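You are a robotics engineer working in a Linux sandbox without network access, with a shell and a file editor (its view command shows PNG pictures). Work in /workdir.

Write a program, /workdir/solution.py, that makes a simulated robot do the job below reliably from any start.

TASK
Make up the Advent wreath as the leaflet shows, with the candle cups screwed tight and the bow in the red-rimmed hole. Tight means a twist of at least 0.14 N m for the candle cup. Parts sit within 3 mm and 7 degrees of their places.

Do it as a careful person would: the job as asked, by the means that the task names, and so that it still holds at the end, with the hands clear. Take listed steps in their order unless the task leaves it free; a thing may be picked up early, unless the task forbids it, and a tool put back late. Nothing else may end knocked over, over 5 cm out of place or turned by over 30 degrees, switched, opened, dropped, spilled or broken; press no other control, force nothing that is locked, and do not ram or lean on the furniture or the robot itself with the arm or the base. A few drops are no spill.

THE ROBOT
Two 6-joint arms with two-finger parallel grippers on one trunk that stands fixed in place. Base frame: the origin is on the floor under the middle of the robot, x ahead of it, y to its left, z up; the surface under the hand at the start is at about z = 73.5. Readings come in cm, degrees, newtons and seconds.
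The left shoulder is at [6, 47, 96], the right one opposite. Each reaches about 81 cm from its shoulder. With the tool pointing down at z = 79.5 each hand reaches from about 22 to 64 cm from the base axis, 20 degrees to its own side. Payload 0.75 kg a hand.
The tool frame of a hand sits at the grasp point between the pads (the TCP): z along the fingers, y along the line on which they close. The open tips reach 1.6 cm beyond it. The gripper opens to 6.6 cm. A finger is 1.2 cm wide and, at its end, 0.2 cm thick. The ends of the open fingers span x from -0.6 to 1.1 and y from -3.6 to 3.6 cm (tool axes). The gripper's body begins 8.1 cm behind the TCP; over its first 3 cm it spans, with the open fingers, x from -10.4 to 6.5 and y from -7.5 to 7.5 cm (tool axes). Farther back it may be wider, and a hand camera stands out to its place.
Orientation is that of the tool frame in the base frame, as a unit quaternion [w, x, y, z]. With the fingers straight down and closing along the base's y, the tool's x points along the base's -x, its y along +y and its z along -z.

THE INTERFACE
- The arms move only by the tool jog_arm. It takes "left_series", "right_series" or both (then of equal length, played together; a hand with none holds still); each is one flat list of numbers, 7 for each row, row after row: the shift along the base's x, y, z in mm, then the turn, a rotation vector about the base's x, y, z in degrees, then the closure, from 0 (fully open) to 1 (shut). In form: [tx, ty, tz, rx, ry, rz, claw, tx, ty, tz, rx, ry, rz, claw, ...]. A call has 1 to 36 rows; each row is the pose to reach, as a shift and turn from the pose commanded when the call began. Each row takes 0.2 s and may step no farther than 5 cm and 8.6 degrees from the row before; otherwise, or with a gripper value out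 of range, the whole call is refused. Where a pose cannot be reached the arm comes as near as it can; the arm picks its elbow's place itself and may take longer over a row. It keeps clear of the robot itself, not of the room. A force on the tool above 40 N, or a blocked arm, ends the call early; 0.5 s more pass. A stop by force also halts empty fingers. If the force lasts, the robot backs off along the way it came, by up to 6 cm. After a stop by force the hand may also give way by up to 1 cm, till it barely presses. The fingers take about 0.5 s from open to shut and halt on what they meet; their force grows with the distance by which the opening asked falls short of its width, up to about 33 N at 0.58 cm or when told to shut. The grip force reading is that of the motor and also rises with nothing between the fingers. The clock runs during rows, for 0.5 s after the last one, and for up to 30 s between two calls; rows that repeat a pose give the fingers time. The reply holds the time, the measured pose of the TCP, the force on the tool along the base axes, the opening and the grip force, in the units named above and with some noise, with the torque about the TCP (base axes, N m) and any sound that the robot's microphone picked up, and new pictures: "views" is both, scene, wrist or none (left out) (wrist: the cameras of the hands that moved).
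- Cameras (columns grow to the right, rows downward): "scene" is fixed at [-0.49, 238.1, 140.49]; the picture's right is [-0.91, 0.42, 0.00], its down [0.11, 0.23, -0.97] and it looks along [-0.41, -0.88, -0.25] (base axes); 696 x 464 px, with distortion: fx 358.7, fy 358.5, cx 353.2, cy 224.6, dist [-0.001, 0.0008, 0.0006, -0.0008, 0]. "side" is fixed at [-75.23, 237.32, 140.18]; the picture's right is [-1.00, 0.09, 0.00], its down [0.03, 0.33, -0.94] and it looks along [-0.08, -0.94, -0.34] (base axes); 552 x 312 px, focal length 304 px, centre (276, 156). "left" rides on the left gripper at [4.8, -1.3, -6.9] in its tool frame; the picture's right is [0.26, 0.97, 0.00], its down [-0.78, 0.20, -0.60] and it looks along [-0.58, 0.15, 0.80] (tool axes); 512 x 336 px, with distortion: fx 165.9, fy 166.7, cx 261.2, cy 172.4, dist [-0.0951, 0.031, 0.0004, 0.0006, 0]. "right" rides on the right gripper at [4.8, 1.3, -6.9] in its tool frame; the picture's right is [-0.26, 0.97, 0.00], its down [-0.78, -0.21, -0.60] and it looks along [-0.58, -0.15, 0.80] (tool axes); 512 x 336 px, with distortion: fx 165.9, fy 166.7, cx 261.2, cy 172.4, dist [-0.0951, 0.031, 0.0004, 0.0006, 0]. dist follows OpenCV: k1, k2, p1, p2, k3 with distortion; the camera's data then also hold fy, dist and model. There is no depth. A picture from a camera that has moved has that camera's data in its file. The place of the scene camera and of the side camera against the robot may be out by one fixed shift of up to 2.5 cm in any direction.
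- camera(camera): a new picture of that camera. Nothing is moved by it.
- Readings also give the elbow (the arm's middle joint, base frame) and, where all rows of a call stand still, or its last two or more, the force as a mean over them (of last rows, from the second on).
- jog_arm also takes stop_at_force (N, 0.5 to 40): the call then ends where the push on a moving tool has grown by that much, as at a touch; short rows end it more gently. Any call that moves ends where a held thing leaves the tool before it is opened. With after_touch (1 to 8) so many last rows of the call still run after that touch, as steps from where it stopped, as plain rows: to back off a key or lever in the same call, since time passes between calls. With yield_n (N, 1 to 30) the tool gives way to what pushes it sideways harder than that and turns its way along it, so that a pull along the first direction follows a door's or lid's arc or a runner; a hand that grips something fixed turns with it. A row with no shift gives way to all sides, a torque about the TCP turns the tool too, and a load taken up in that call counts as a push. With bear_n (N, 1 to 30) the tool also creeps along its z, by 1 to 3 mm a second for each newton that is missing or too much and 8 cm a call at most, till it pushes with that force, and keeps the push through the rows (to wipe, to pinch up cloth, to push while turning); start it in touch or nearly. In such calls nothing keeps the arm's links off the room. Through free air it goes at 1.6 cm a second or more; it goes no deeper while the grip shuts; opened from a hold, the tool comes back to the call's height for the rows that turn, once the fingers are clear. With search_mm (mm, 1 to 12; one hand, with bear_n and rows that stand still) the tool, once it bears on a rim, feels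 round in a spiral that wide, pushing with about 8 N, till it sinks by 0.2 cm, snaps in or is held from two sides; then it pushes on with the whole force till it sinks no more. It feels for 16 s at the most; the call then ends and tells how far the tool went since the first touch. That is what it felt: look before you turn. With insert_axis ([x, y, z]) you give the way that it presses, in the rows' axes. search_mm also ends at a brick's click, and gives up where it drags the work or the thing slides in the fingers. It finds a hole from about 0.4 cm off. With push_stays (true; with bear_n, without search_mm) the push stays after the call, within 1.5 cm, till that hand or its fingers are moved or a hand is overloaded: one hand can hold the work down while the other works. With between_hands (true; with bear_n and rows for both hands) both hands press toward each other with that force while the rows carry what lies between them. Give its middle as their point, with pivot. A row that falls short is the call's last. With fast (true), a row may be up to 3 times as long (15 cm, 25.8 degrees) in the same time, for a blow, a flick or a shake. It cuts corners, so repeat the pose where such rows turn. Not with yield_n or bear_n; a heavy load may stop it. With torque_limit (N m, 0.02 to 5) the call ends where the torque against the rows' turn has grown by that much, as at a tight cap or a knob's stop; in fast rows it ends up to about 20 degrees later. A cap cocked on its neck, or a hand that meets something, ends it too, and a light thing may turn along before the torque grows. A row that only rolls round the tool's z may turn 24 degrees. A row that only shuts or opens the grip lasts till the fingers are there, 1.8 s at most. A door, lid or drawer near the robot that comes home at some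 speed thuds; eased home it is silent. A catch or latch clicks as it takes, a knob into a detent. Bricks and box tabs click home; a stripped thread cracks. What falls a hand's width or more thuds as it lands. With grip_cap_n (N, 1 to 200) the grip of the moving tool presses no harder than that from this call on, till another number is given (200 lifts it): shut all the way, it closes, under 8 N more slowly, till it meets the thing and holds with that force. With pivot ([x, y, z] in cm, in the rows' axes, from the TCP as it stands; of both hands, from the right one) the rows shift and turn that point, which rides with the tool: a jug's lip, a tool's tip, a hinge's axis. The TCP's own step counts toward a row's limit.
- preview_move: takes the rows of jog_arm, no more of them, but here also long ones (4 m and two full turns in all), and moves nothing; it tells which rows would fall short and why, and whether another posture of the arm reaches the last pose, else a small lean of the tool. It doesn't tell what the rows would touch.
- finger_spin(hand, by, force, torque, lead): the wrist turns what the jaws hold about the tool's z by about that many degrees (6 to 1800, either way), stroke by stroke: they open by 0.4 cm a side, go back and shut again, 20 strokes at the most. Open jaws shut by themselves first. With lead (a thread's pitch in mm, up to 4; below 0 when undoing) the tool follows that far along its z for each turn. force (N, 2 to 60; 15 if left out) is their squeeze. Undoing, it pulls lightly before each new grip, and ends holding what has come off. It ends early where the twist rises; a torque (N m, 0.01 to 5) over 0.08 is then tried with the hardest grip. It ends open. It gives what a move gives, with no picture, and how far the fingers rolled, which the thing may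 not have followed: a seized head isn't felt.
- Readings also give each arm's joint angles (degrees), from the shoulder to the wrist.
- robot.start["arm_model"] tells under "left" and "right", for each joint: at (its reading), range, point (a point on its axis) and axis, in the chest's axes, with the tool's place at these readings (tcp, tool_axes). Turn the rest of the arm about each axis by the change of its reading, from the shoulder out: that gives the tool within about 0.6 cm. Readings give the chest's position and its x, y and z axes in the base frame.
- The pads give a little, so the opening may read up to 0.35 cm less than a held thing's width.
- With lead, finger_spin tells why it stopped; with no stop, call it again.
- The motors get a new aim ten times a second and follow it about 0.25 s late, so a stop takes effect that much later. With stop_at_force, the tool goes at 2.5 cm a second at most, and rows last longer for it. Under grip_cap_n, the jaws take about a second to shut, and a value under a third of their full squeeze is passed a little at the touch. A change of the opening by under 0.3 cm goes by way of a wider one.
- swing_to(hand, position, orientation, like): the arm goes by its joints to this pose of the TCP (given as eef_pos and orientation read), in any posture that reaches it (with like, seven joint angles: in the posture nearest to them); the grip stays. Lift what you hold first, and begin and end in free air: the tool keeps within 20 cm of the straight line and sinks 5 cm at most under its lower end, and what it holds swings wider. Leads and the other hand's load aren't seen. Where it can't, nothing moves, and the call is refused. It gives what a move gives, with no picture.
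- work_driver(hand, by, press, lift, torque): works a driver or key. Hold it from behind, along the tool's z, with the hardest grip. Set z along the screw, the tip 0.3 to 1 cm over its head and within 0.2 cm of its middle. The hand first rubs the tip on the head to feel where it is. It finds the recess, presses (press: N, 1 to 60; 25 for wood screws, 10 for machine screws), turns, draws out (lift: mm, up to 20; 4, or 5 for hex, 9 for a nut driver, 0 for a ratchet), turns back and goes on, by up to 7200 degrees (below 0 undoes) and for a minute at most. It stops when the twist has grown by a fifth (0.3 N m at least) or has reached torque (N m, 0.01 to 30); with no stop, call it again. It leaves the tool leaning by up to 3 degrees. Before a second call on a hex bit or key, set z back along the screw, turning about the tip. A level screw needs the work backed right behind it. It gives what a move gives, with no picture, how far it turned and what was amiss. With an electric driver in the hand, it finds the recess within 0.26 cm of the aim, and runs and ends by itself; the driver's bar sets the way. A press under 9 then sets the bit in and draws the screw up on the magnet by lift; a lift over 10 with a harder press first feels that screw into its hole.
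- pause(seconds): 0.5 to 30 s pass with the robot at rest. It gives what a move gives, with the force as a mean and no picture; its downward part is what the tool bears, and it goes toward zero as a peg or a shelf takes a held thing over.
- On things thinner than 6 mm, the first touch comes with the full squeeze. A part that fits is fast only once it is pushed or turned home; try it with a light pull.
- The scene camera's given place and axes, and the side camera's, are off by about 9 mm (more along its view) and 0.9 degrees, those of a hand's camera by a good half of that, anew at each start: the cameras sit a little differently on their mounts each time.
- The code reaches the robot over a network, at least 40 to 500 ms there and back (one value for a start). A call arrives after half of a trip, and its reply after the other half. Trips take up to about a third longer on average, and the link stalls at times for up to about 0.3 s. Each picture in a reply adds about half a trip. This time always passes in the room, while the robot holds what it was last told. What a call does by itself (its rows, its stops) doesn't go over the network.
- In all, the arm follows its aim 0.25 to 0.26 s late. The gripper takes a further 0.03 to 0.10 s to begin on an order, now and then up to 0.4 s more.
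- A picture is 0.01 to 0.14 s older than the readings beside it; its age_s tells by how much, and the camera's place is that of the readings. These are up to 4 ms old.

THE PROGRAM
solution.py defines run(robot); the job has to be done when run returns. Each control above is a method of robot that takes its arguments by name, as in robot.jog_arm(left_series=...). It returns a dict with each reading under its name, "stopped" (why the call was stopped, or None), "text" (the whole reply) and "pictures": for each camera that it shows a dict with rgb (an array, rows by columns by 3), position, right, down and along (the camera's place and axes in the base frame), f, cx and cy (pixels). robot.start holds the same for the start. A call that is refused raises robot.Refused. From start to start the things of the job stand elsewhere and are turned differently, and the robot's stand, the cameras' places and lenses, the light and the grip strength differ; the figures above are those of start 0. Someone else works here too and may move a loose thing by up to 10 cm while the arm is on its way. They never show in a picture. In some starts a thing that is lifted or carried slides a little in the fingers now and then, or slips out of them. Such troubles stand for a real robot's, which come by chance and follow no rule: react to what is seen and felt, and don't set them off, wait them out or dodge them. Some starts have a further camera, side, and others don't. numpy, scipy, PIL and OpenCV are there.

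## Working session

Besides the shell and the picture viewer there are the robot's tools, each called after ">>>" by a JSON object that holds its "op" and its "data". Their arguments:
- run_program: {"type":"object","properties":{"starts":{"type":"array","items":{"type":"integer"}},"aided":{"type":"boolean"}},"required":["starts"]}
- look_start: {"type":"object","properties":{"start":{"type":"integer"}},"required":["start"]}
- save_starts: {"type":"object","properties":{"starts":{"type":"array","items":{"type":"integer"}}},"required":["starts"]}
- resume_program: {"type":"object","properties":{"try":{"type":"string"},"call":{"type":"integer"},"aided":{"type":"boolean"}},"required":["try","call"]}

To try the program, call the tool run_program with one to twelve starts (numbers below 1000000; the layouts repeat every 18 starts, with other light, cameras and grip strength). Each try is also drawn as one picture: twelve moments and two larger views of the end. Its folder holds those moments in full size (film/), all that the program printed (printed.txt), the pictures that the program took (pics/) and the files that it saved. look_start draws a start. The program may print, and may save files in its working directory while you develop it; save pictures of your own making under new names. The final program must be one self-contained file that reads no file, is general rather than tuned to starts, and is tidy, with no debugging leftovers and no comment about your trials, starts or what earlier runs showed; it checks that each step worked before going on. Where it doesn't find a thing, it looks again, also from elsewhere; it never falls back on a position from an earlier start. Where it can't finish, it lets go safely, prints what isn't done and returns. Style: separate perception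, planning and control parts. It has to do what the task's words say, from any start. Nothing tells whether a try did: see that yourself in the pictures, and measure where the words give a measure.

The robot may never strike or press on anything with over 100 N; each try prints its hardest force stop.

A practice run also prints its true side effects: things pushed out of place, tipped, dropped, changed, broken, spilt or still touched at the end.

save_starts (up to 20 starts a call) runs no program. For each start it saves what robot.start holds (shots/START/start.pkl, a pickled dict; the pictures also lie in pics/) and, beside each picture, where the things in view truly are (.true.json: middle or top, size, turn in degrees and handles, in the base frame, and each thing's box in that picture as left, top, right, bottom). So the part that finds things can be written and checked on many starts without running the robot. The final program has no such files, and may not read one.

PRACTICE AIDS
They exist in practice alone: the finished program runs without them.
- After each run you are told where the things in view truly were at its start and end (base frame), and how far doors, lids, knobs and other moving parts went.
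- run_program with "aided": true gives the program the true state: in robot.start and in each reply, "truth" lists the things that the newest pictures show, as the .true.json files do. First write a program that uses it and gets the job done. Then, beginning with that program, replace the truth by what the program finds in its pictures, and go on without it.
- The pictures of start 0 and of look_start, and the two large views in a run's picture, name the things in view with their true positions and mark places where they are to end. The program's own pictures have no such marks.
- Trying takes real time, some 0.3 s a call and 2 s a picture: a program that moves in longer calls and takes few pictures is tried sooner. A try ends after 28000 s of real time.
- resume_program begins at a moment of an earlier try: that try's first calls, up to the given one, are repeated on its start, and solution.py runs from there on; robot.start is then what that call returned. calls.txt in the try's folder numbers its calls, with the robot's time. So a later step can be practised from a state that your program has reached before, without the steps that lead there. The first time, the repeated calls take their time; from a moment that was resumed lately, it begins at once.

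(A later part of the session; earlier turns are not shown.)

```bash
cd /workdir; cat src/70_task.py
```

```text
# ======================================================================
# The job
# ======================================================================

TABLE = 73.5
# The leaflet's steps in their order, as sites and the parts that go there; far sites come before near ones.
STEPS = [(8, "cup"), (5, "cup"), (12, "cup"), (1, "cup"), (0, "bow"),
         (9, "cone"), (11, "cone"), (4, "cone"), (2, "cone"), (7, "gold"), (6, "gold"), (10, "red"), (3, "red"),
         (8, "purple"), (5, "purple"), (12, "pink"), (1, "purple")]
KIT = collections.Counter(kind for _, kind in STEPS)
OUTWARD = {"left": 1, "right": -1}


class Job:
    def __init__(self, robot):
        self.kinematics = {side: Kinematics(robot.start, side) for side in SIDES}
        self.calibration = Calibration(self.kinematics, TABLE)
        self.arms = Arms(robot, self.kinematics, self.calibration)
        self.troubles = Trouble, robot.Refused
        self.homes = {side: self.kinematics[side].inverse([28, 36 * OUTWARD[side], TABLE + 29], tool_axes(0))
                      for side in SIDES}
        self.world = self.planner = None
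        self.white, self.open_views = {}, {}
        self.attempted = self.lost = None
        self.troubles_in_a_row, self.spinning = 0, False

    # ---- Getting about

    def travel(self, side, route, picture=False):
        """Go through the postures of a route."""
        if route is None:
            raise Trouble("no way to move the %s arm" % side)
        pace = 1.0 if self.arms.held[side] is None else 0.7
        for leg, posture in enumerate(route, 1):
            last = leg == len(route)
            if not self.arms.follow(side, [posture], pace, settle=2 * last, picture=picture and last):
                raise Trouble(self.arms.reply["stopped"])
        trace("    travel", side, len(route), route[-1].round(), (self.arms.joints(side) - route[-1]).round(1))  # dev
        (place, axes), (wanted, wanted_axes) = self.arms.pose(side), self.kinematics[side].forward(route[-1])
        if norm(place - wanted) > 2.5 or norm(turn_vector(axes @ wanted_axes.T)) > 8:
            raise Trouble("the %s arm fell short" % side)
        self.check_grip(side)

    def reach(self, side, place, axes, picture=False):
        goal = self.planner.joints(side, place, axes)
        if np.isnan(goal).any():
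            raise Trouble("out of reach")
        self.travel(side, self.planner.route(side, goal), picture)

    def slide(self, side, shift, pace=0.4, **options):
        if not self.arms.slide(side, shift, pace, **options):
            raise Trouble(self.arms.reply["stopped"] or "out of reach")
        self.check_grip(side)

    def park(self, side):
        if np.abs(self.arms.joints(side) - self.homes[side]).max() > 5:
            self.travel(side, self.planner.route(side, self.homes[side]))

    def check_grip(self, side):
        if self.arms.slipped(side):
            raise Trouble("the %s slipped out" % self.arms.held[side].kind)

    # ---- Looking

    def seen(self, views):
        """Views with their material maps, and with the other hand's fingers masked."""
        return {side: covered(prepared(view, self.white[side]),
                              finger_hulls(*self.arms.pose(other(side)), self.arms.gap(other(side))))
                for side, view in views.items()}

    def look_from(self, side, route):
        self.travel(side, route, picture=True)
        return self.seen(self.arms.views())[side]

    def calibrate(self):
        """Find the wreath, and learn each arm's errors by looking at its marks from many sides."""
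        arms, calibration = self.arms, self.calibration
        views = list(arms.views().values())
        for view in views:
            calibration.observe(view)

        def glance(side, place, axes):
            posture = self.kinematics[side].inverse(place, axes)
            if posture is not None and arms.follow(side, [posture], settle=2, picture=True):
                views.append(arms.views()[side])
                calibration.observe(views[-1])

        for side, out in OUTWARD.items():
            arms.follow(other(side), [self.homes[other(side)]])
            arms.claw[side] = 0.6
            for x, y, azimuth in itertools.product((34, 40), (5, -8, 18), (0, -50)):
                if not calibration.found:
                    glance(side, [x, out * y, TABLE + 30], tool_axes(out * azimuth))
            for x, y, z, azimuth, lean, roll in (
                    (-5, 8, 20.5, 0, 0, 0), (-5, 8, 18.5, -110, 0, 0), (-7, 3, 15.5, 45, 0, 0), (-10, 4, 12.5, -30, 20, 0),
                    (-2, -1, 14.5, -50, 28, 0), (-6, 14, 16.5, 0, 0, -25), (-12, 14, 17.5, 0, 0, 18)):
                if calibration.found:
                    glance(side, calibration.values[:3] + [x, out * y, z],
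                           about_z(out * azimuth) @ about(0, out * roll) @ tool_axes(0, lean))
        arms.follow("right", [self.homes["right"]])
        if not calibration.found:
            raise Trouble("the wreath is not to be seen")
        self.world = World(calibration)
        self.planner = Planner(arms, self.world)
        middle = self.world.centre - World.RIM * UP
        self.white = {side: board_chroma([view for view in views if view.side == side], middle) for side in SIDES}
        views = [prepared(calibration.locate(view), self.white[view.side]) for view in views]
        self.open_views = {view.side: view for view in views[:2]}
        return views

    def scan(self, views, centre=None, radius=0.0):
        """Add to some views till they show the table, or what lies round a centre, and all that looks like an unknown
        part from several sides."""
        world, views = self.world, list(views)
        sides = [side for side in SIDES if self.arms.held[side] is None]
        points = world.level(1.5)[::12, ::12].reshape(-1, 3)
        reaches = np.array([norm((points - self.kinematics[side].shoulder)[:, :2]) for side in sides])
        wanted = (reaches.min(axis=0) < 74) & (world.fixed_distance(points + 4 * UP) > -2.5)
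        if centre is not None:
            wanted &= norm((points - centre)[:, :2]) < radius
        for index, side in enumerate(sides):
            mine = points[wanted & (reaches.argmin(axis=0) == index)]
            for _ in range(20 * (len(mine) > 3)):
                earlier, need = [], 1.3 + (2.7 * hints(views, world, mine) if views else np.zeros(len(mine)))
                for view in views:
                    shown, sights = showing(view, mine)
                    need = np.maximum(need - (shown * novelty(sights, earlier))[0], 0)
                    earlier += [(shown, sights)] * bool(shown.any())
                if need.sum() < 4:
                    break
                try:
                    self.park(other(side))
                    self.arms.claw[side] = 0.0
                    posture, gain = self.planner.survey_pose(side, self.open_views[side], mine, need, earlier)
                    trace("    scan", side, round(need.sum()), round(gain), len(mine))  # dev
                    if gain < 3 + 0.012 * len(mine):
                        break
                    views.append(self.look_from(side, self.planner.route(side, posture)))
                except self.troubles as trouble:
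                    trace("  SCAN TROUBLE", trouble)  # dev
                    self.back_away(side)
        return views

    def missing(self):
        known = self.world.parts() + [held for held in self.arms.held.values() if held is not None]
        return KIT - collections.Counter(part.kind for part in known)

    def survey(self, views):
        """Map the table and find all the parts."""
        world = self.world
        views = self.scan(views)
        world.map_leaflet(views)
        world.loose = detect(views, world, KIT, world.area)
        trace("survey0", len(views), self.missing(), keep=(views, copy.deepcopy(world)))  # dev
        if self.missing():
            views += self.search()
        world.map_ground(views)
        trace("survey", len(views), self.missing(), keep=(views, copy.deepcopy(world)))  # dev

    def search(self, centre=None, radius=14.0):
        """Look afresh for the parts that aren't accounted for, round a centre or everywhere. Returns the views."""
        views = self.scan([], centre, radius)
        if views:
            self.world.loose += detect(views, self.world, self.missing(), self.world.area)
        trace("search", centre, len(views), self.missing(), keep=(views, copy.deepcopy(self.world)))  # dev
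        return views

    def inspect(self, side, part):
        """A loose part as two close views show it."""
        world, views = self.world, []
        rivals = [rival for rival in world.parts(part) if norm(rival.centre - part.centre) < 12]

        def dislike(sights):
            cost = ((angle_between(sights, UP) - (55 if part.kind in CANDLES else 38)) / 18) ** 2
            for view in views:
                cost += 4 * ramp(angle_between(sights, view.place - part.centre), 60, 15)
            for rival in rivals:
                centres, radii = rival.spheres()
                gaps = norm(np.cross(sights[:, None], centres - part.centre)) - radii - part.shape.width
                cost += 1.5 * ramp(gaps.min(axis=1), 0.7, -1)
            return cost

        self.park(other(side))
        self.arms.claw[side] = 0.4
        for _ in range(2):
            views.append(self.look_from(side, self.planner.vantage(side, part.centre, 13 + part.shape.middle, dislike, (part,))))
        if world.on_wreath(part.centre):
            self.track(without(views, [part]))
        found = fit_resting(part.kind, views, part.centre, world, rivals)
        trace("  inspect", part.kind, found.centre, found.centre - part.centre, round(found.tilt), round(found.quality, 2), keep=(views, found, part, rivals))  # dev
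        world.loose.remove(part)
        if found.quality < 0.3 or any(rival.distance(found.centre) < 0 for rival in rivals):
            self.lost = part.centre
            raise Trouble("the %s is no longer there" % part.kind)
        world.loose.append(found)
        if norm(found.centre - part.centre) > 2:
            raise Trouble("the %s has moved" % part.kind)
        for rival in rivals:
            if rival in world.loose and norm(rival.centre - found.centre) < 8:
                better = fit_resting(rival.kind, views, rival.centre, world, world.parts(rival))
                trace("    rival", rival.kind, better.centre - rival.centre, round(rival.tilt), round(better.tilt), round(rival.quality, 2), round(better.quality, 2))  # dev
                if better.quality > max(0.5, 0.8 * rival.quality) and norm(better.centre - rival.centre) < 1.5:
                    world.loose[world.loose.index(rival)] = better
        return found

    def track(self, views, slide=1.2, twist=4.0):
        """Follow the wreath, which slides on the board when it is worked on."""
        shift, turned = fit_wreath(views, self.world, slide, twist)
        self.world.centre, self.world.yaw = self.world.centre + shift, self.world.yaw + turned

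    def find_wreath(self):
        """Measure anew where the wreath lies, however far it went."""
        views = self.scan([], self.world.centre, 24)
        if views:
            self.world.centre = ring_centre(views, self.world)
            self.track(views, 1.0, 30)
            self.track(views, 0.6, 4)
        trace("  wreath", self.world.centre, self.world.yaw, keep=(views, copy.deepcopy(self.world)))  # dev

    # ---- Taking and leaving parts

    def plan(self, planning, *arguments):
        """The best move by a way of planning, as if the idle arm were parked; with less room if there is no other."""
        self.planner.alone = True
        for self.planner.leeway in (0.15, 0.5, 1.0):
            move = planning(*arguments)
            if move is not None:
                break
        self.planner.alone = False
        return move

    def choose(self, site, kind):
        """The part to go on with, freshly measured: one that is on the wreath already, else the handiest."""
        world = self.world

        def spare():
            return [part for part in world.loose if part.kind == kind and not any(
                world.sits(part, there) for there, its in STEPS if its == kind and there != site)]

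        if not spare():
            self.search()
        parts = sorted(spare(), key=lambda part: norm(part.centre - world.site(site)))
        if not parts:
            raise Trouble("no %s to be found" % kind)
        first = [part for part in parts if world.on_wreath(part.centre)]
        move = None if first else self.plan(self.planner.next_move, site, parts)
        if move is not None:
            return self.inspect(move.side, move.part)
        part = (first or parts)[0]
        return self.inspect(min(SIDES, key=lambda side: norm(self.kinematics[side].shoulder - part.centre)), part)

    def grasp(self, move):
        """Close the fingers on a part, as planned."""
        if move is None:
            raise Trouble("the part is out of reach")
        arms, world = self.arms, self.world
        side, part, (place, axes) = move.side, move.part, move.pose
        trace("  move", side, round(move.cost, 1), self.planner.leeway, move.grip.centre, move.grip.axis, move.goal and move.goal.centre)  # dev
        self.park(other(side))
        self.attempted = move.pose
        arms.claw[side] = 1 - opening(part.kind) / OPEN
        self.reach(side, place + STAND_OFF * way_out(axes), axes, picture=True)
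        view = among(self.seen(arms.views())[side], part.kind, part.centre, world.parts(part))
        shift, fits = offset_of(part, view, 0.7)
        trace("  pregrasp", shift, round(fits, 2), keep=([view], part.moved(shift, np.eye(3))))  # dev
        if fits < 0.15:
            raise Trouble("the %s has moved" % part.kind)
        place = place + shift * [1, 1, 0.5]
        for back in (1.8, 0.0):
            self.slide(side, place + back * way_out(axes) - arms.pose(side)[0], 0.3, learn=0.8 * (back > 0))
        trace("  at", arms.pose(side)[0] - place, arms.force(side))  # dev
        arms.set_gap(side, 0, hold=3, grip_cap_n=HANDLING[part.kind].squeeze)
        trace("  gap", arms.gap(side), arms.reply[side + "_grasp_force"])  # dev
        if not 0.7 < arms.gap(side) / width_of(part.kind) < 1.2:
            raise Trouble("the fingers missed the %s" % part.kind)
        world.loose.remove(part)
        arms.held[side] = move.grip

    def let_go(self, side):
        """Open the fingers and draw them away."""
        arms = self.arms
        arms.set_gap(side, min(arms.gap(side) + 1.2, OPEN), hold=2)
        arms.resync(side)
        self.slide(side, STAND_OFF * way_out(arms.pose(side)[1]), 0.3)

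    def hand_over(self, side, part):
        """Count what a hand holds as loose again, in a given pose."""
        self.arms.held[side] = None
        self.world.loose.append(part)
        return part

    def put_down(self, side, rest):
        """Set the held part on the board."""
        if rest is None:
            raise Trouble("nowhere to put it down")
        arms = self.arms
        tool = arms.pose(side)
        views = list(self.seen(arms.look([side])).values())
        found = fit_held(arms.held[side].moved(*tool), views, tool, 0.6)
        trace("  in hand", found.within(*tool).centre - arms.held[side].centre, angle_between(found.within(*tool).axis, arms.held[side].axis), round(found.quality, 2), keep=(views, found))  # dev
        if found.quality > 0.3 and found.kind in PICKS:
            arms.held[side] = found.within(*tool)
        held = arms.held[side]
        for lift in (0.0, 0.4, 0.8, 1.5):
            (cost,), (place,), (axes,) = self.planner.best_poses(side, rest.moved(lift * UP, np.eye(3)), [held])
            if np.isfinite(cost):
                break
        else:
            raise Trouble("no way to put the %s down" % held.kind)
        self.attempted = place, axes
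        self.reach(side, place + 4 * UP, axes)
        self.slide(side, place + 0.9 * UP - arms.pose(side)[0], 0.3, learn=0)
        arms.lower(side, np.zeros(3), 2.2 + lift, 0.3)
        self.hand_over(side, Part(held.kind, np.r_[held.moved(*arms.pose(side)).centre[:2], rest.centre[2]], rest.axis))
        self.let_go(side)

    # ---- Fitting parts to the wreath

    def sightings(self, side, site, part):
        """Both hands' views, lined up on a site, and how far the site lies from where it was thought to be."""
        views = self.seen(self.arms.look(SIDES))
        own, far = views[side], views[other(side)]
        masked = without((own, far), [part], 0.12)
        self.track(masked)
        target = self.world.topmost(site)
        shifts, fits = zip(*(offset_of(target, view, 0.5) for view in masked))
        trace("    site", shifts[0], shifts[1], np.round(fits, 2), self.world.centre, self.world.yaw, keep=([own, far], target, part, shifts, self.arms.pose(side)))  # dev
        if min(fits) < 0.2:
            return None, None
        sight, far_sight = (unit(target.centre - view.place) for view in (own, far))
        across = np.vstack([basis(far_sight), UP])
        offset = shifts[0] + sight * np.linalg.lstsq(
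            across @ sight[:, None], across @ (shifts[1] - shifts[0]) - [0, 0, shifts[1][2]], rcond=None)[0]
        far.place = far.place + basis(far_sight).T @ basis(far_sight) @ (offset - shifts[1])
        return [own, far], offset

    def measure(self, side, site, spread):
        """Measure the held part against its site. Returns the site's offset, as this hand's readings have it, or None
        if the site isn't seen."""
        arms = self.arms
        expected = arms.held[side].moved(*arms.pose(side))
        views, offset = self.sightings(side, site, expected)
        if views is None:
            return None
        rivals = self.world.parts()
        views = [among(view, expected.kind, expected.centre, rivals) for view in views]
        found = fit_held(expected, views, views[0].tool, spread)
        if found.quality < 0.4:
            found = max(found, fit_held(expected, views, views[0].tool, 1.5), key=lambda part: part.quality)
        trace("    held", "foot", found.foot - expected.foot, "tilt", round(found.tilt, 1), "q", round(found.quality, 2), "offset", offset, keep=(views, found))  # dev
        if found.quality < 0.2:
            raise Trouble("the %s sits askew in the fingers" % found.kind)
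        arms.held[side] = found.within(*views[0].tool)
        return offset

    def mouth(self, site, kind):
        return self.world.seat(site, kind).foot + HANDLING[kind].depth * UP

    def lookout(self, site, held, axes):
        """Where a part's foot waits so that its own hand's camera sees the site."""
        aside = 2.0 * unit(axes @ (held.foot - CAMERA) * [1, 1, 0]) * (held.kind == "cup")
        return self.mouth(site, held.kind) + 1.4 * UP + aside

    def hover(self, side, site, offset, like=None):
        """Bring the held part upright over its site. Returns the plumb that lowers it from there."""
        held = self.arms.held[side]
        for self.planner.leeway in (0.15, 0.5):
            self.planner.alone = like is None
            (cost,), (place,), (axes,) = self.planner.seating(side, site, [held], like)
            self.planner.alone = False
            if np.isfinite(cost):
                self.attempted = place, axes
                self.reach(side, self.lookout(site, held, axes) + offset + 0.6 * UP - axes @ held.foot, axes)
                return Plumb(self.arms, side, axes)
        raise Trouble("the %s can't be put in as it is held" % held.kind)

    def watch(self, side, site):
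        """Post the other hand where it sees the site and the held part's foot from a second side."""
        arms = self.arms
        target = self.mouth(site, arms.held[side].kind) + 0.5 * UP
        place, axes = arms.pose(side)
        own = azimuth_of(place + axes @ CAMERA - target)

        def dislike(sights):
            return ((angle_between(sights, UP) - 58) / 11) ** 2 + 4 * np.cos((azimuth_of(sights) - own) * RAD) ** 2

        arms.claw[other(side)] = 0.9
        self.travel(other(side), self.planner.vantage(other(side), target, 14, dislike))

    def insert(self, side, site):
        """Put the held part into its site. Returns the mouth that it went into."""
        arms, kind = self.arms, self.arms.held[side].kind
        plumb, offset = self.hover(side, site, 0), 0
        self.watch(side, site)
        asides = itertools.cycle((0, 0, 0.09, -0.09, 0, 0.17, -0.17))
        spread, tolerance, unseen = 0.8, 3.0, 0
        for _ in range(16):
            plumb.rehearse(self.lookout(site, arms.held[side], plumb.axes) + offset, 0.6)
            measured = self.measure(side, site, spread)
            if measured is None:
                unseen += 1
                if unseen > 2:
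                    raise Trouble("the site is not to be seen")
                if unseen == 2:
                    self.slide(side, STAND_OFF * UP)
                    self.park(other(side))
                    self.find_wreath()
                    self.park(other(side))
                    plumb, offset = self.hover(side, site, 0), 0
                self.watch(side, site)
                continue
            offset, spread = measured, 0.4
            if angle_between(plumb.axes @ arms.held[side].axis, UP) > tolerance:
                plumb, tolerance = self.hover(side, site, offset, plumb.axes), tolerance + 0.7
                continue
            mouth, tolerance = self.mouth(site, kind) + offset, 3.5
            if plumb.enter(mouth + next(asides) * frame(UP, plumb.axes[:, 1])[:, 0]):
                return mouth
        raise Trouble("the %s won't go in" % kind)

    def screw(self, side, cup, pivot):
        """Screw the gripped cup tight; the pads belong on a pivot on its axis."""
        axes = self.arms.pose(side)[1]
        self.park(other(side))
        screwing = Screwing(self.arms, side, pivot, self.planner.sweep(side, cup, pivot, axes))
        trace("    span", screwing.ends, "lean", angle_between(axes[:, 2], -UP), screwing.miss(), self.arms.joints(side))  # dev
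        self.spinning = not screwing.tighten()
        if self.spinning:
            raise Trouble("the cup won't get tight")

    def confirm(self, site, part):
        """Look whether a part that was let go sits in its place."""
        world = self.world
        sides = [side for side in SIDES if norm(self.arms.pose(side)[0] - part.centre) < 22]
        views = list(self.seen(self.arms.look(sides)).values())
        self.track(without(views, [part]))
        found = fit_seated(world.seat(site, part.kind), views, world.parts(part))
        trace("  confirm", found.centre - world.seat(site, part.kind).centre, round(found.quality, 2), true_of(part.kind, part.centre), true_of("ring", part.centre), keep=(views, found))  # dev
        return found.quality > 0.3 and world.sits(found, site)

    # ---- The steps

    def advance(self, site, kind):
        """Make one move towards filling a site. Returns the part if it is in its place then."""
        arms, world = self.arms, self.world
        part = self.choose(site, kind)
        rides = self.spinning and part.centre[2] > world.seat(site, kind).centre[2] + 0.35
        in_place = world.sits(part, site) and not rides
        if in_place and kind != "cup":
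            return part
        move = self.plan(self.planner.regrip, part) if in_place else self.plan(self.planner.next_move, site, [part])
        self.grasp(move)
        side, level, self.spinning = move.side, part.foot[2], False
        if not in_place:
            self.slide(side, 5 * UP, 0.25)
            if move.goal is not None:
                return self.put_down(side, move.goal)
            level = self.insert(side, site)[2] - 0.5
        foot = arms.point(side, arms.held[side].foot)
        part = self.hand_over(side, world.seat(site, kind))
        if kind == "cup":
            self.screw(side, part, np.r_[foot[:2], level + (CUP_PAD - move.grip.foot) @ move.grip.axis])
        self.let_go(side)
        return part if self.confirm(site, part) else None

    def back_away(self, side):
        """Free a hand from whatever it ran into."""
        arms = self.arms
        arms.resync(side)
        if arms.slipped(side):
            arms.held[side], self.lost = None, arms.pose(side)[0]
        if arms.held[side] is None and arms.claw[side] == 1:
            arms.set_gap(side, min(arms.gap(side) + 1.2, OPEN), hold=2)
        if arms.pose(side)[0][2] < self.world.board + 20:
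            arms.slide(side, self.planner.escape(side), 0.3)

    def recover(self):
        """After trouble: get both hands clear, put down what they hold, and look for what was lost."""
        if self.attempted is not None:
            self.planner.shunned.append(self.attempted)
        self.attempted = None
        for side in SIDES:
            if self.arms.held[side] is not None and self.troubles_in_a_row > 3:
                self.arms.held[side], self.lost = None, self.arms.pose(side)[0]
            self.back_away(side)
        for side in SIDES:
            if self.arms.held[side] is not None:
                self.park(other(side))
                self.planner.leeway = 0.5
                self.put_down(side, self.planner.somewhere(side))
        if self.lost is not None:
            centre, self.lost = self.lost, None
            self.search(centre)
        self.troubles_in_a_row = 0

    def fill(self, site, kind):
        """Go on trying till a site holds its part."""
        self.planner.shunned, self.spinning = [], False
        for _ in range(10):
            try:
                if self.troubles_in_a_row:
                    self.recover()
                trace("STEP", site, kind)  # dev
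                part = self.advance(site, kind)
            except self.troubles as trouble:
                trace("  TROUBLE", trouble)  # dev
                self.troubles_in_a_row += 1
                continue
            if part is not None:
                self.world.loose.remove(part)
                self.world.seated.setdefault(site, []).append(kind)
                return

    def undone(self):
        return [(site, kind) for site, kind in STEPS if kind not in self.world.seated.get(site, ())]

    def fill_all(self):
        for site, kind in self.undone():
            if kind not in CANDLES or self.world.seated.get(site):
                self.fill(site, kind)

    def look_over(self):
        """Look at the whole wreath; a part that isn't plainly in its place counts as loose again."""
        world = self.world
        views = self.scan([], world.centre, 16)
        self.track(views)
        for site in [site for site, kinds in world.seated.items() if kinds and kinds[-1] != "cup"]:
            kind = world.seated[site].pop()
            seat = world.seat(site, kind)
            found = fit_seated(seat, best_views(views, seat.centre) or views, world.parts())
            trace("  over", site, kind, found.centre - seat.centre, round(found.quality, 2))  # dev
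            if found.quality > 0.2 and norm(found.centre - seat.centre) < 0.8:
                world.seated[site].append(kind)
            else:
                world.loose.append(seat)
        trace("looked over", self.undone(), keep=(views, copy.deepcopy(world)))  # dev

    def withdraw(self):
        """End with both hands empty and clear."""
        for _ in range(6):
            try:
                if self.troubles_in_a_row:
                    self.lost = None
                    self.recover()
                for side in SIDES:
                    self.park(side)
                return
            except self.troubles:
                self.troubles_in_a_row += 1

    def make_up(self):
        try:
            self.survey(self.calibrate())
            self.fill_all()
            self.look_over()
            self.fill_all()
        except self.troubles as trouble:
            print("Stopped:", trouble)
            self.troubles_in_a_row += 1
        if self.world is None:
            print("Not done: the whole wreath")
            return
        self.withdraw()
        left = ["%s at %d degrees" % (kind, BEARINGS[site]) for site, kind in self.undone()]
        print("Not done: " + ", ".join(left) if left else "The wreath is made up.")


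def run(robot):
    Job(robot).make_up()
```

```bash
cd /workdir; cat src/50_planning.py src/45_world.py
```

```text
# ======================================================================
# Planning: grips, viewpoints and routes
# ======================================================================

OPEN = 6.6
# For each kind: heights to grip at, leans of the hand that show the camera its foot (the best first), the grip's
# force, the tilt at which it rests on the board, and how far it goes into its place.
Handling = collections.namedtuple("Handling", "heights leans squeeze rest depth")
PICK_LEANS = (45, 52, 38, 60, 67)
CANDLE_LEANS = (45, 35, 25, 55, 65)
HANDLING = {
    "cup": Handling((2.15, 2.35, 2.55), (0, 10, -10, 18, -18, 26, -26), 20, 0, 0.75),
    "bow": Handling((3.1,), PICK_LEANS, 40, 52, 2.2),
    "cone": Handling((3.55,), PICK_LEANS, 40, 88, 2.2),
    "gold": Handling((4.22,), PICK_LEANS, 20, 72, 2.2),
    "red": Handling((4.22,), PICK_LEANS, 20, 72, 2.2),
    "purple": Handling((5.5, 7, 8.5, 10), CANDLE_LEANS, 20, 0, 2.2),
    "pink": Handling((5.5, 7, 8.5, 10), CANDLE_LEANS, 20, 0, 2.2),
}
CAMERA = np.array([4.8, 0.0, -6.9])
CUP_PAD = np.array([0.0, 0.0, 1.0])
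STAND_OFF = 4.5
Move = collections.namedtuple("Move", "cost side part grip pose goal")


def width_of(kind):
    shape = SHAPES[kind]
    return 2 * float(shape.radius(HANDLING[kind].heights[0] - shape.middle))


def opening(kind):
    return min(round(width_of(kind) + 1.1, 1), OPEN)


def way_out(axes):
    """The direction in which open fingers leave what lies between them."""
    return unit(UP - axes[..., 1] * axes[..., 2, 1, None] - axes[..., 2])


@functools.cache
def grips_for(kind, seating):
    """Ways to hold a part, as its pose in the tool frame, and a cost for each."""
    shape, handling = SHAPES[kind], HANDLING[kind]
    points, radii = hand_spheres(round(width_of(kind) + 0.7, 1))
    grips, costs = [], []
    leans = handling.leans if seating else range(-120, 121, 15)
    pads = [CUP_PAD] if kind == "cup" else [(0.15, 0, back) for back in (0, 0.45, 0.9)]
    skews = (0,) if seating else (0, 25, -25, 45, -45) if kind in BAUBLES else (0, 15, -15) if kind in PICKS else (0,)
    for lean, aside, height, pad in itertools.product(leans, skews, handling.heights, pads):
        axis = about_y(lean) @ about(0, aside) @ -UP
        grip = Part(kind, pad + (shape.middle - height) * axis, axis)
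        sight = grip.foot - 2 * axis - CAMERA
        if np.all(grip.distance(points) > radii - 0.1) and (not seating or sight[0] < 0.08 * sight[2]):
            grips.append(grip)
            costs.append(1.5 * (pad[2] - pads[0][2]) ** 2 + (height - handling.heights[0]) / (1 if kind == "cup" else 6)
                         + seating * abs(lean - leans[0]) / (10 if kind == "cup" else 40)
                         + abs(aside) / (40 if kind in BAUBLES else 8))
    return grips, np.array(costs)


class Planner:
    """Chooses hand poses that the arms reach in a good posture and clear of everything."""

    SPINS = np.arange(0, 360, 15)

    def __init__(self, arms, world):
        self.arms, self.world = arms, world
        self.leeway = 0.15
        self.alone = False
        self.shunned = []

    def body(self, side, q, gap, held=None):
        """Spheres round an arm, its hand and what that holds, for many postures."""
        places, axes, joints, _ = self.arms.kinematics[side].chain(q)
        centres, radii = hand_spheres(round(gap, 1))
        if held is not None:
            centres, radii = (np.concatenate(pair) for pair in zip((centres, radii), held.spheres()))
        shares = np.linspace(0.2, 1, 5)[:, None]
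        links = [joints[:, None, i] + shares * (joints[:, None, i + 1] - joints[:, None, i]) for i in (1, 2)]
        points = np.concatenate([places[:, None] + centres @ np.swapaxes(axes, 1, 2), *links], axis=1)
        return points, np.r_[radii, [5.0] * 5, [4.0] * 5]

    def arm_distance(self, side, points):
        """From an arm as it stands."""
        (theirs,), radii = self.body(side, self.arms.joints(side)[None], self.arms.gap(side), self.arms.held[side])
        distance = np.full(len(points), 50.0)
        near = np.all((points > theirs.min(axis=0) - 12) & (points < theirs.max(axis=0) + 12), axis=1)
        if near.any():
            distance[near] = (cdist(points[near], theirs) - radii).min(axis=1)
        return distance

    def clearance(self, side, q, gap, held=None, without=(), give=0.0):
        points, radii = self.body(side, q, gap, held)
        flat = points.reshape(-1, 3)
        distance = self.world.distance(flat, without, give)
        if not self.alone:
            distance = np.minimum(distance, self.arm_distance(other(side), flat) - 1.0)
        return (distance.reshape(len(q), -1) - radii).min(axis=1)

    def posture(self, side, q):
        """A cost that keeps the arm from its limits and from a straight elbow or wrist."""
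        cost = (1.5 * ramp(q[..., 2], 50, 24) + ramp(q[..., 2], 135, 160) + 1.5 * ramp(q[..., 4], 40, 18)
                + np.abs(q[..., 3]) / 120 + ramp(np.abs(q[..., 5]), 140, 175))
        allowed = self.arms.kinematics[side].allows(q, 9) & (q[..., 2] > 24) & (q[..., 2] < 160) & (q[..., 4] > 18)
        return np.where(allowed, cost, np.inf)

    def joints(self, side, places, axes):
        return self.arms.kinematics[side].solutions(places, axes)[0]

    def work_cost(self, side, places, axes, gap, without):
        """Cost of many poses for taking or leaving a part, with the ways in and out."""
        back = way_out(axes)
        stations = [self.joints(side, places + shift, axes) for shift in (0, 1.5 * back, STAND_OFF * back, 2.5 * UP, 5 * UP)]
        postures = np.array([self.posture(side, q) for q in stations])
        cost = np.where((axes[:, 2, 2] < -0.2) & np.isfinite(postures).all(axis=0), postures[0], np.inf)
        for place, turned in self.shunned:
            cost += 3 * ramp(norm(places - place), 7, 4) * ramp(np.sum(axes * turned, axis=(1, 2)), 2.3, 2.9)
        room = np.full(len(cost), 0.8)
        for q in stations:
            live = np.flatnonzero(np.isfinite(cost) & (room > -self.leeway))
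            if len(live):
                room[live] = np.minimum(room[live], self.clearance(side, q[live], gap, None, without, 0.25))
        return np.where(room > -self.leeway, cost + 4 * (0.8 - room) ** 2, np.inf)

    def best_poses(self, side, part, grips, without=(), watch=None, like=None):
        """For each grip, the cost, place and axes of the best hand pose round a part; the camera may have to see a
        point, and the axes to stay like given ones."""
        own = frame(np.array([grip.axis for grip in grips]), [0.0, 1.0, 0.0])
        spins = self.SPINS if like is None else self.SPINS / 2 - 90
        start = frame(part.axis, None if like is None else like[:, 1])
        axes = ((start @ about_z(spins)) @ np.swapaxes(own, 1, 2)[:, None]).reshape(-1, 3, 3)
        places = part.centre - apply(axes, np.repeat([grip.centre for grip in grips], len(spins), axis=0))
        cost = self.work_cost(side, places, axes, opening(part.kind), without)
        if like is not None:
            cost += np.tile(np.abs(spins) / 20 + 0.5 * (spins != 0), len(grips))
        elif watch is not None and part.kind == "cup":
            free = np.isfinite(cost).reshape(len(grips), -1)
            sweep = sum(np.cumprod([np.roll(free, way * step, axis=1) for step in (1, 2, 3)], axis=0).sum(axis=0)
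                        for way in (1, -1))
            cost += 5 * ramp(sweep.ravel(), 6, 2)
        live = np.flatnonzero(np.isfinite(cost))
        if watch is not None and len(live):
            cameras = places[live] + axes[live] @ CAMERA + (HANDLING[part.kind].depth + 0.5) * UP
            elbows = self.joints(side, places[live], axes[live])[:, 2]
            cost[live] += 6 * ramp(self.sight_room(cameras, watch), 0.6, 0.0) + 6 * ramp(elbows, 44, 30)
        best = np.argmin(cost.reshape(len(grips), -1), axis=1) + len(spins) * np.arange(len(grips))
        return cost[best], places[best], axes[best]

    def sight_room(self, cameras, target, arm=None, without=()):
        """How far the lines from cameras to a target stay from everything."""
        steps = np.linspace(2.2, norm(cameras - target), 12).T
        points = (target + steps[..., None] * unit(cameras - target)[:, None]).reshape(-1, 3)
        room = self.world.distance(points, without)
        if arm is not None:
            room = np.minimum(room, self.arm_distance(arm, points))
        return room.reshape(len(cameras), -1).min(axis=1)

    def seating(self, side, site, grips, like=None):
        """Best poses in which a hand leaves a part at its site."""
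        kind = grips[0].kind
        seat = self.world.seat(site, kind)
        mouth = seat.foot + HANDLING[kind].depth * UP
        return self.best_poses(side, seat.moved(0.6 * (kind in PICKS) * UP, np.eye(3)), grips, (), mouth, like)

    def sweep(self, side, cup, pivot, axes):
        """Between which turns about a cup's axis a hand best works, with its pads on a pivot."""
        spins = np.arange(-180, 181, 5)
        turned = about_z(spins) @ axes
        q = self.joints(side, pivot - turned @ CUP_PAD, turned)
        cost = self.posture(side, q)
        cost[:-1][np.abs(np.diff(q, axis=0)).max(axis=1) > 25] = np.inf
        live = np.flatnonzero(np.isfinite(cost))
        cost[live[self.clearance(side, q[live], opening("cup"), None, (cup,)) < 0]] = np.inf
        cost[spins == 0] = min(cost[spins == 0], 2)
        runs, _ = ndimage.label(np.isfinite(cost))
        usable = np.flatnonzero(runs == runs[spins == 0])
        count = min(len(usable), 27)
        first = np.argmin(np.convolve(cost[usable] + np.abs(spins[usable]) / 200, np.ones(count), "valid"))
        return spins[usable[first]], spins[usable[first + count - 1]]

    def carry(self, side, part, grips, costs, goal=None):
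        """The best move that takes a part with one of some grips, each with its further cost."""
        usable = np.flatnonzero(np.isfinite(costs))
        if not len(usable):
            return Move(np.inf, side, part, None, None, goal)
        cost, places, axes = self.best_poses(side, part, [grips[index] for index in usable], (part,))
        best = np.argmin(cost + costs[usable])
        return Move(cost[best] + costs[usable[best]], side, part, grips[usable[best]], (places[best], axes[best]), goal)

    def rests(self, part):
        """Poses on the board, in or beside the wreath, in which a part may be put down for a new grip."""
        tilt = HANDLING[part.kind].rest
        spots = [(0, 0), (-3, 0), (0, 3.5), (0, -3.5), (3, 0), (-13, 15), (-13, -15), (-3, 21), (-3, -21)]
        for spot, azimuth in itertools.product(spots, range(0, 360, 45) if tilt else [0]):
            axis = heading(azimuth) * np.sin(tilt * RAD) + UP * np.cos(tilt * RAD)
            rest = Part(part.kind, [*(self.world.centre[:2] + spot), self.world.board + part.shape.depth(axis)], axis)
            points, radii = rest.spheres()
            points[:, 2] = self.world.board + 2.4
            if np.all(self.world.distance(points, (part,)) > np.minimum(radii + 1.0, 2.3)):
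                yield rest

    def next_move(self, site, parts):
        """The best move of one of some parts to a site or, if none gets there, to where it can be gripped anew."""
        grips, costs = grips_for(parts[0].kind, True)
        at_site = {side: costs + self.seating(side, site, grips)[0] for side in SIDES}

        def direct(part):
            return min((self.carry(side, part, grips, at_site[side]) for side in SIDES), key=lambda move: move.cost)

        best = min(map(direct, parts), key=lambda move: move.cost)
        if best.cost < (3.5 if parts[0].kind == "cup" else 8):
            return best
        any_grips, any_costs = grips_for(parts[0].kind, False)
        takes = [(side, part, *self.best_poses(side, part, any_grips, (part,))) for side in SIDES for part in parts]
        takes = sorted(takes, key=lambda take: np.min(take[2] + any_costs))[:3]
        onward = [(direct(rest).cost + norm(rest.centre - self.world.centre) / 15, rest) for rest in self.rests(parts[0])]
        for further, rest in sorted(onward, key=lambda pair: pair[0]):
            for side, part, cost, places, axes in takes:
                usable = np.flatnonzero(further + 2.5 + cost + any_costs < best.cost)
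                if len(usable):
                    total = further + 2.5 + (cost + any_costs)[usable] + self.best_poses(
                        side, rest, [any_grips[index] for index in usable], (part,))[0]
                    index = usable[np.argmin(total)]
                    if total.min() < best.cost:
                        best = Move(total.min(), side, part, any_grips[index], (places[index], axes[index]), rest)
        return best if np.isfinite(best.cost) else None

    def regrip(self, cup):
        """The best move that grips a cup where it stands on its stud."""
        grips, costs = grips_for("cup", True)
        moves = []
        for side in SIDES:
            cost, places, axes = self.best_poses(side, cup, grips, (cup,), cup.centre + 3 * UP)
            best = np.argmin(cost + costs)
            moves.append(Move((cost + costs)[best], side, cup, grips[best], (places[best], axes[best]), None))
        best = min(moves, key=lambda move: move.cost)
        return best if np.isfinite(best.cost) else None

    def somewhere(self, side):
        """The handiest rest for what a hand holds, even one in which it won't stay."""
        held = self.arms.held[side].moved(*self.arms.pose(side))
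        rests = list(self.rests(held))
        rests += [Part(held.kind, np.r_[rest.centre[:2], self.world.board + held.shape.depth(held.axis)], held.axis)
                  for rest in rests[::8]]
        costs = [self.best_poses(side, rest.moved(0.8 * UP, np.eye(3)), [self.arms.held[side]])[0][0]
                 + norm(rest.centre - self.world.centre) / 15 + abs(rest.tilt - HANDLING[held.kind].rest) / 10
                 for rest in rests]
        return rests[np.argmin(costs)] if rests else None

    def outlooks(self, side, targets, sights, distances):
        """Postures, at random, whose camera sees targets from given directions clear of the fingers, with costs."""
        count = len(sights)
        rays = unit(np.c_[-np.tan(RANDOM.uniform(6, 18, count) * RAD), RANDOM.uniform(-0.3, 0.3, count), np.ones(count)])
        axes = frame(-sights, scatter(1, count)) @ np.swapaxes(frame(rays), 1, 2)
        cameras = targets + sights * distances[:, None]
        q = self.joints(side, cameras - axes @ self.arms.calibration.mount(side)[0], axes)
        cost = self.posture(side, q) + np.abs(q - self.arms.joints(side)).max(axis=1) / 150
        live = np.flatnonzero(np.isfinite(cost))
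        if len(live):
            room = self.clearance(side, q[live], self.arms.coming_gap(side))
            cost[live] = np.where(room > 0.8, cost[live] + ramp(room, 2, 0.8), np.inf)
        return q, cameras, axes, np.nan_to_num(cost, nan=np.inf, posinf=np.inf)

    def vantage(self, side, target, distance, dislike, without=()):
        """The route to where a hand sees a target; dislike gives a cost to each direction from the target."""
        sights = unit(scatter(1, 20000))
        sights = sights[sights[:, 2] > 0.25]
        sights = sights[RANDOM.choice(np.argsort(dislike(sights))[:len(sights) // 2], 7000)]
        distances = distance * RANDOM.uniform(1, 1.7, len(sights))
        q, cameras, _, cost = self.outlooks(side, target, sights, distances)
        cost = 0.5 * cost + dislike(sights) + 4 * (distances / distance - 1)
        live = np.argsort(cost)[:600]
        cost = cost[live] + 8 * ramp(self.sight_room(cameras[live], target, other(side), without), 0.7, 0.0)
        for _ in range(6):
            best = q[live[np.argmin(cost)]]
            route = self.try_route(side, best) if np.isfinite(cost.min()) else None
            if route is not None:
                return route
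            cost[norm(q[live] - best) < 40] = np.inf
        return None

    def survey_pose(self, side, like, points, need, earlier):
        """The posture whose view, like a given one, adds most to earlier ones of what needs seeing; and how much."""
        count = 3000
        targets = points[RANDOM.choice(len(points), count, p=need / need.sum())] + scatter([6, 6, 0], count)
        sights = unit(UP + scatter([0.45, 0.45, 0], count))
        q, cameras, axes, cost = self.outlooks(side, targets, sights, RANDOM.uniform(20, 30, count))
        live = np.argsort(cost)[:900]
        shown, sights = showing(like, points, cameras[live] - axes[live] @ CAMERA, axes[live])
        gain = np.nan_to_num(np.minimum(shown * novelty(sights, earlier), need).sum(axis=1) / (1 + 0.1 * cost[live]))
        return q[live[gain.argmax()]], gain.max()

    def escape(self, side):
        """A short shift that takes a hand away from whatever it is near; what it holds goes straight up."""
        (place, axes), held = self.arms.pose(side), self.arms.held[side]
        ways = [way_out(axes), UP, -axes[:, 2], unit(self.arms.kinematics[side].shoulder - place + 30 * UP)]

        def room(way):
            q = self.joints(side, place + np.outer([1.5, 3, STAND_OFF], way), axes)
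            return -np.inf if np.isnan(q).any() else np.minimum(self.clearance(side, q, self.arms.gap(side), held), 0.5).sum()

        return STAND_OFF * (UP if held is not None and np.isfinite(room(UP)) else max(ways, key=room))

    def route(self, side, goal):
        """Postures between which an arm moves straight in its joints to reach a goal untouched; None if there are none."""
        routes = (self.try_route(side, goal, room) for room in (1.5, 1.5, 1.0, 0.7, 0.5))
        return next((route for route in routes if route is not None), None)

    def try_route(self, side, goal, room=1.5):
        """A route over some postures drawn at random, which leaves so much room except near its ends."""
        arm, gap, held = self.arms.kinematics[side], self.arms.coming_gap(side), self.arms.held[side]
        ends = np.array([self.arms.joints(side), goal])
        places, axes = arm.forward(ends)
        shifts = [length * way for way in (UP, -axes[..., 2], unit(arm.shoulder - places + 30 * UP)) for length in (4, 8, 14)]
        lifted = np.vstack([self.joints(side, places + shift, axes) for shift in shifts])
        shares = RANDOM.uniform(0, 1, (60, 1))
        between = ends[0] + shares * (ends[1] - ends[0]) + RANDOM.normal(size=(60, 6)) * [12, 12, 15, 10, 15, 10] - [0, 12, 0, 0, 0, 0]
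        nodes = np.vstack([lifted, between])
        nodes = np.vstack([ends, nodes[np.isfinite(self.posture(side, nodes))]])
        rooms = self.clearance(side, nodes, gap, held)

        def free(a, b):
            path = np.linspace(nodes[a], nodes[b], 3 + int(np.abs(nodes[a] - nodes[b]) @ [1, 1, 0.8, 0.3, 0.4, 0.2] / 1.2))
            from_ends = norm(arm.forward(path)[0][:, None] - places)
            return np.all(self.clearance(side, path, gap, held) > np.minimum(
                room, (rooms[:2] - 0.25 + 0.25 * from_ends).min(axis=1)))

        lengths = 15 + norm((nodes[:, None] - nodes) * [1, 1, 1, 0.4, 0.5, 0.3])
        cramped = 2 + np.flatnonzero(rooms[2:] < room - 0.5)
        lengths[cramped] = lengths[:, cramped] = 0
        checked = set()
        for _ in range(400):
            distance, towards = dijkstra(lengths, indices=1, return_predecessors=True)
            if not np.isfinite(distance[0]):
                break
            way = [0]
            while way[-1] != 1:
                way.append(towards[way[-1]])
            for a, b in zip(way, way[1:]):
                if (a, b) not in checked and not free(a, b):
                    lengths[a, b] = lengths[b, a] = 0
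                    break
                checked.add((a, b))
            else:
                return nodes[way[1:]]
        return None


# ======================================================================
# Perception: what stands where
# ======================================================================

class World:
    """The wreath, the parts and the fixed things round them, as distances for the planner."""

    CELL = 0.25
    BOARD, RACK, RIM = 0.9, 2.5, 3.0
    CUP_SEAT = 0.05
    LEAFLET_DEPTH, LEAFLET_HEIGHT = 22.0, 27.0
    TRUNK_FRONT, TRUNK_TOP = 16.5, 89.0
    TABLE_DEPTH, TABLE_WIDTH = 46.0, 68.0

    def __init__(self, calibration):
        self.centre, self.yaw = calibration.values[:3].copy(), calibration.values[3]
        self.board = self.centre[2] - self.RIM
        self.area = np.array([[self.TRUNK_FRONT + 2, self.centre[1] - 66], [self.centre[0] + 38, self.centre[1] + 62]])
        self.cells = np.stack(np.meshgrid(*(np.arange(low, high, self.CELL) for low, high in self.area.T),
                                          indexing="ij"), axis=-1)
        self.to_board = np.zeros(self.cells.shape[:2], np.float32)
        self.to_rack = self.to_board + 50
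        self.leaflet = self.centre[0] + RING + 4, self.centre[1] - 22, self.centre[1] + 22
        self.corner = self.centre[:2] + [self.TABLE_DEPTH, -self.TABLE_WIDTH]
        self.headroom = 14.0
        self.loose, self.seated = [], {}

    def site(self, index):
        return self.centre + RING * heading(BEARINGS[index] + self.yaw)

    def mark(self, index):
        return standing("hole" if SITES[index][1] == "hole" else "disc", self.site(index))

    def seat(self, index, kind):
        """Where a part belongs."""
        height = -2.2 if kind in PICKS else self.CUP_SEAT + (1.1 if kind in CANDLES else 0)
        return standing(kind, self.site(index) + height * UP)

    def topmost(self, index):
        return self.seat(index, self.seated[index][-1]) if self.seated.get(index) else self.mark(index)

    def parts(self, but=None):
        seated = [self.seat(index, kind) for index, kinds in self.seated.items() for kind in kinds]
        return [part for part in self.loose if part is not but] + seated

    def on_wreath(self, point):
        return abs(norm((point - self.centre)[:2]) - RING) < 3.5

    def sits(self, part, index):
        """Whether a part is in its place; a cup may have yet to be screwed down."""
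        offset = part.centre - self.seat(index, part.kind).centre
        return norm(offset[:2]) < 0.5 and offset[2] < (1.2 if part.kind == "cup" else 0.4) and part.tilt < 10

    def level(self, height):
        return np.concatenate([self.cells, np.full(self.cells.shape[:2] + (1,), self.board + height)], axis=-1)

    def map_leaflet(self, views):
        """The leaflet is the pale thing that stands on the board behind the wreath."""
        (grey,), _ = consensus(views, self.level(0), ["grey"])
        x, y = self.cells[:, 0, 0], self.cells[0, :, 1]
        rows = np.flatnonzero((grey[:, np.abs(y - self.centre[1]) < 10].mean(axis=1) > 0.4) & (x > self.centre[0] + RING))
        if len(rows):
            pale = (grey[rows[0]:rows[0] + 8].mean(axis=0) > 0.3) & (np.abs(y - self.centre[1]) < 30)
            labels, _ = ndimage.label(ndimage.binary_closing(pale, iterations=12))
            span = y[labels == np.bincount(labels[labels > 0], minlength=1).argmax()]
            self.leaflet = x[rows[0]] - 1.0, span.min() - 0.5, span.max() + 0.5

    def map_ground(self, views):
        """Where the board ends and where the racks stand."""
        views = without(views, self.loose, 0.15)
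        (grey,), weight = consensus(views, self.level(0), ["grey"])
        weight = np.minimum(weight, 1)
        table = ndimage.gaussian_filter(grey * weight, 4) > 0.55 * ndimage.gaussian_filter(weight, 4) + 1e-3
        self.to_board = np.float32(self.CELL * ndimage.distance_transform_edt(table))
        (rack,), weight = consensus(views, self.level(self.RACK - 0.2), ["rack"])
        rack = ndimage.binary_opening(ndimage.binary_closing((rack > 0.55) & (weight > 0.5), iterations=3), iterations=2)
        self.to_rack = np.float32(self.CELL * ndimage.distance_transform_edt(~rack))
        self.headroom = 0.0

    def slab_distance(self, points, to_edge, top):
        aside = sample(to_edge, (points[:, 1::-1] - self.area[0, ::-1]) / self.CELL)
        inside = np.all((points[:, :2] > self.area[0]) & (points[:, :2] < self.area[1] - self.CELL), axis=1)
        above = points[:, 2] - top
        return np.where(inside, np.where(aside > 0, np.hypot(aside, np.maximum(above, 0)), above), 50)

    def fixed_distance(self, points):
        """To the leaflet, the wreath, the robot's trunk, the walls and the spool in their corner."""
        x, y, z = points.T
        front, right, left = self.leaflet
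        half, height = self.LEAFLET_DEPTH / 2, self.LEAFLET_HEIGHT
        slope = (np.abs(x - front - half) * height + (z - self.board - height) * half) / np.hypot(half, height)
        aside = np.maximum(right - y, y - left)
        leaflet = np.hypot(np.maximum(slope, 0), np.maximum(aside, 0)) + np.minimum(np.maximum(slope, aside), 0)
        out = np.maximum(np.abs(np.hypot(x - self.centre[0], y - self.centre[1]) - RING) - 1.2, 0)
        wreath = np.hypot(out, np.maximum(z - self.centre[2] + 1.7, 0)) - 1.7
        trunk = np.maximum(x - self.TRUNK_FRONT, z - self.TRUNK_TOP)
        back, side = self.corner[0] - x, y - self.corner[1]
        spool = np.maximum(np.hypot(back - 9, side - 9) - 7.5, z - self.board - 8)
        return np.min([leaflet, wreath, trunk, back, side, spool], axis=0)

    def distance(self, points, without=(), give=0.0):
        """To the nearest thing, leaving out some loose parts and letting the others yield by a give."""
        nearest = np.minimum(self.fixed_distance(points), points[:, 2] - self.board - self.headroom + self.BOARD)
        low = np.flatnonzero(points[:, 2] < self.board + 23)
        points, least = points[low], nearest[low]
        if len(low):
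            least = np.minimum(least, self.slab_distance(points, self.to_board, self.board))
            least = np.minimum(least, self.slab_distance(points, self.to_rack, self.board + self.RACK))
        for part in self.parts():
            if part not in without:
                reach = part.shape.middle + 5
                near = np.flatnonzero((np.abs(points[:, 0] - part.centre[0]) < reach)
                                      & (np.abs(points[:, 1] - part.centre[1]) < reach))
                yields = give if part in self.loose and part.kind not in CANDLES else 0
                least[near] = np.minimum(least[near], part.distance(points[near]) + yields)
        nearest[low] = least
        return nearest
```

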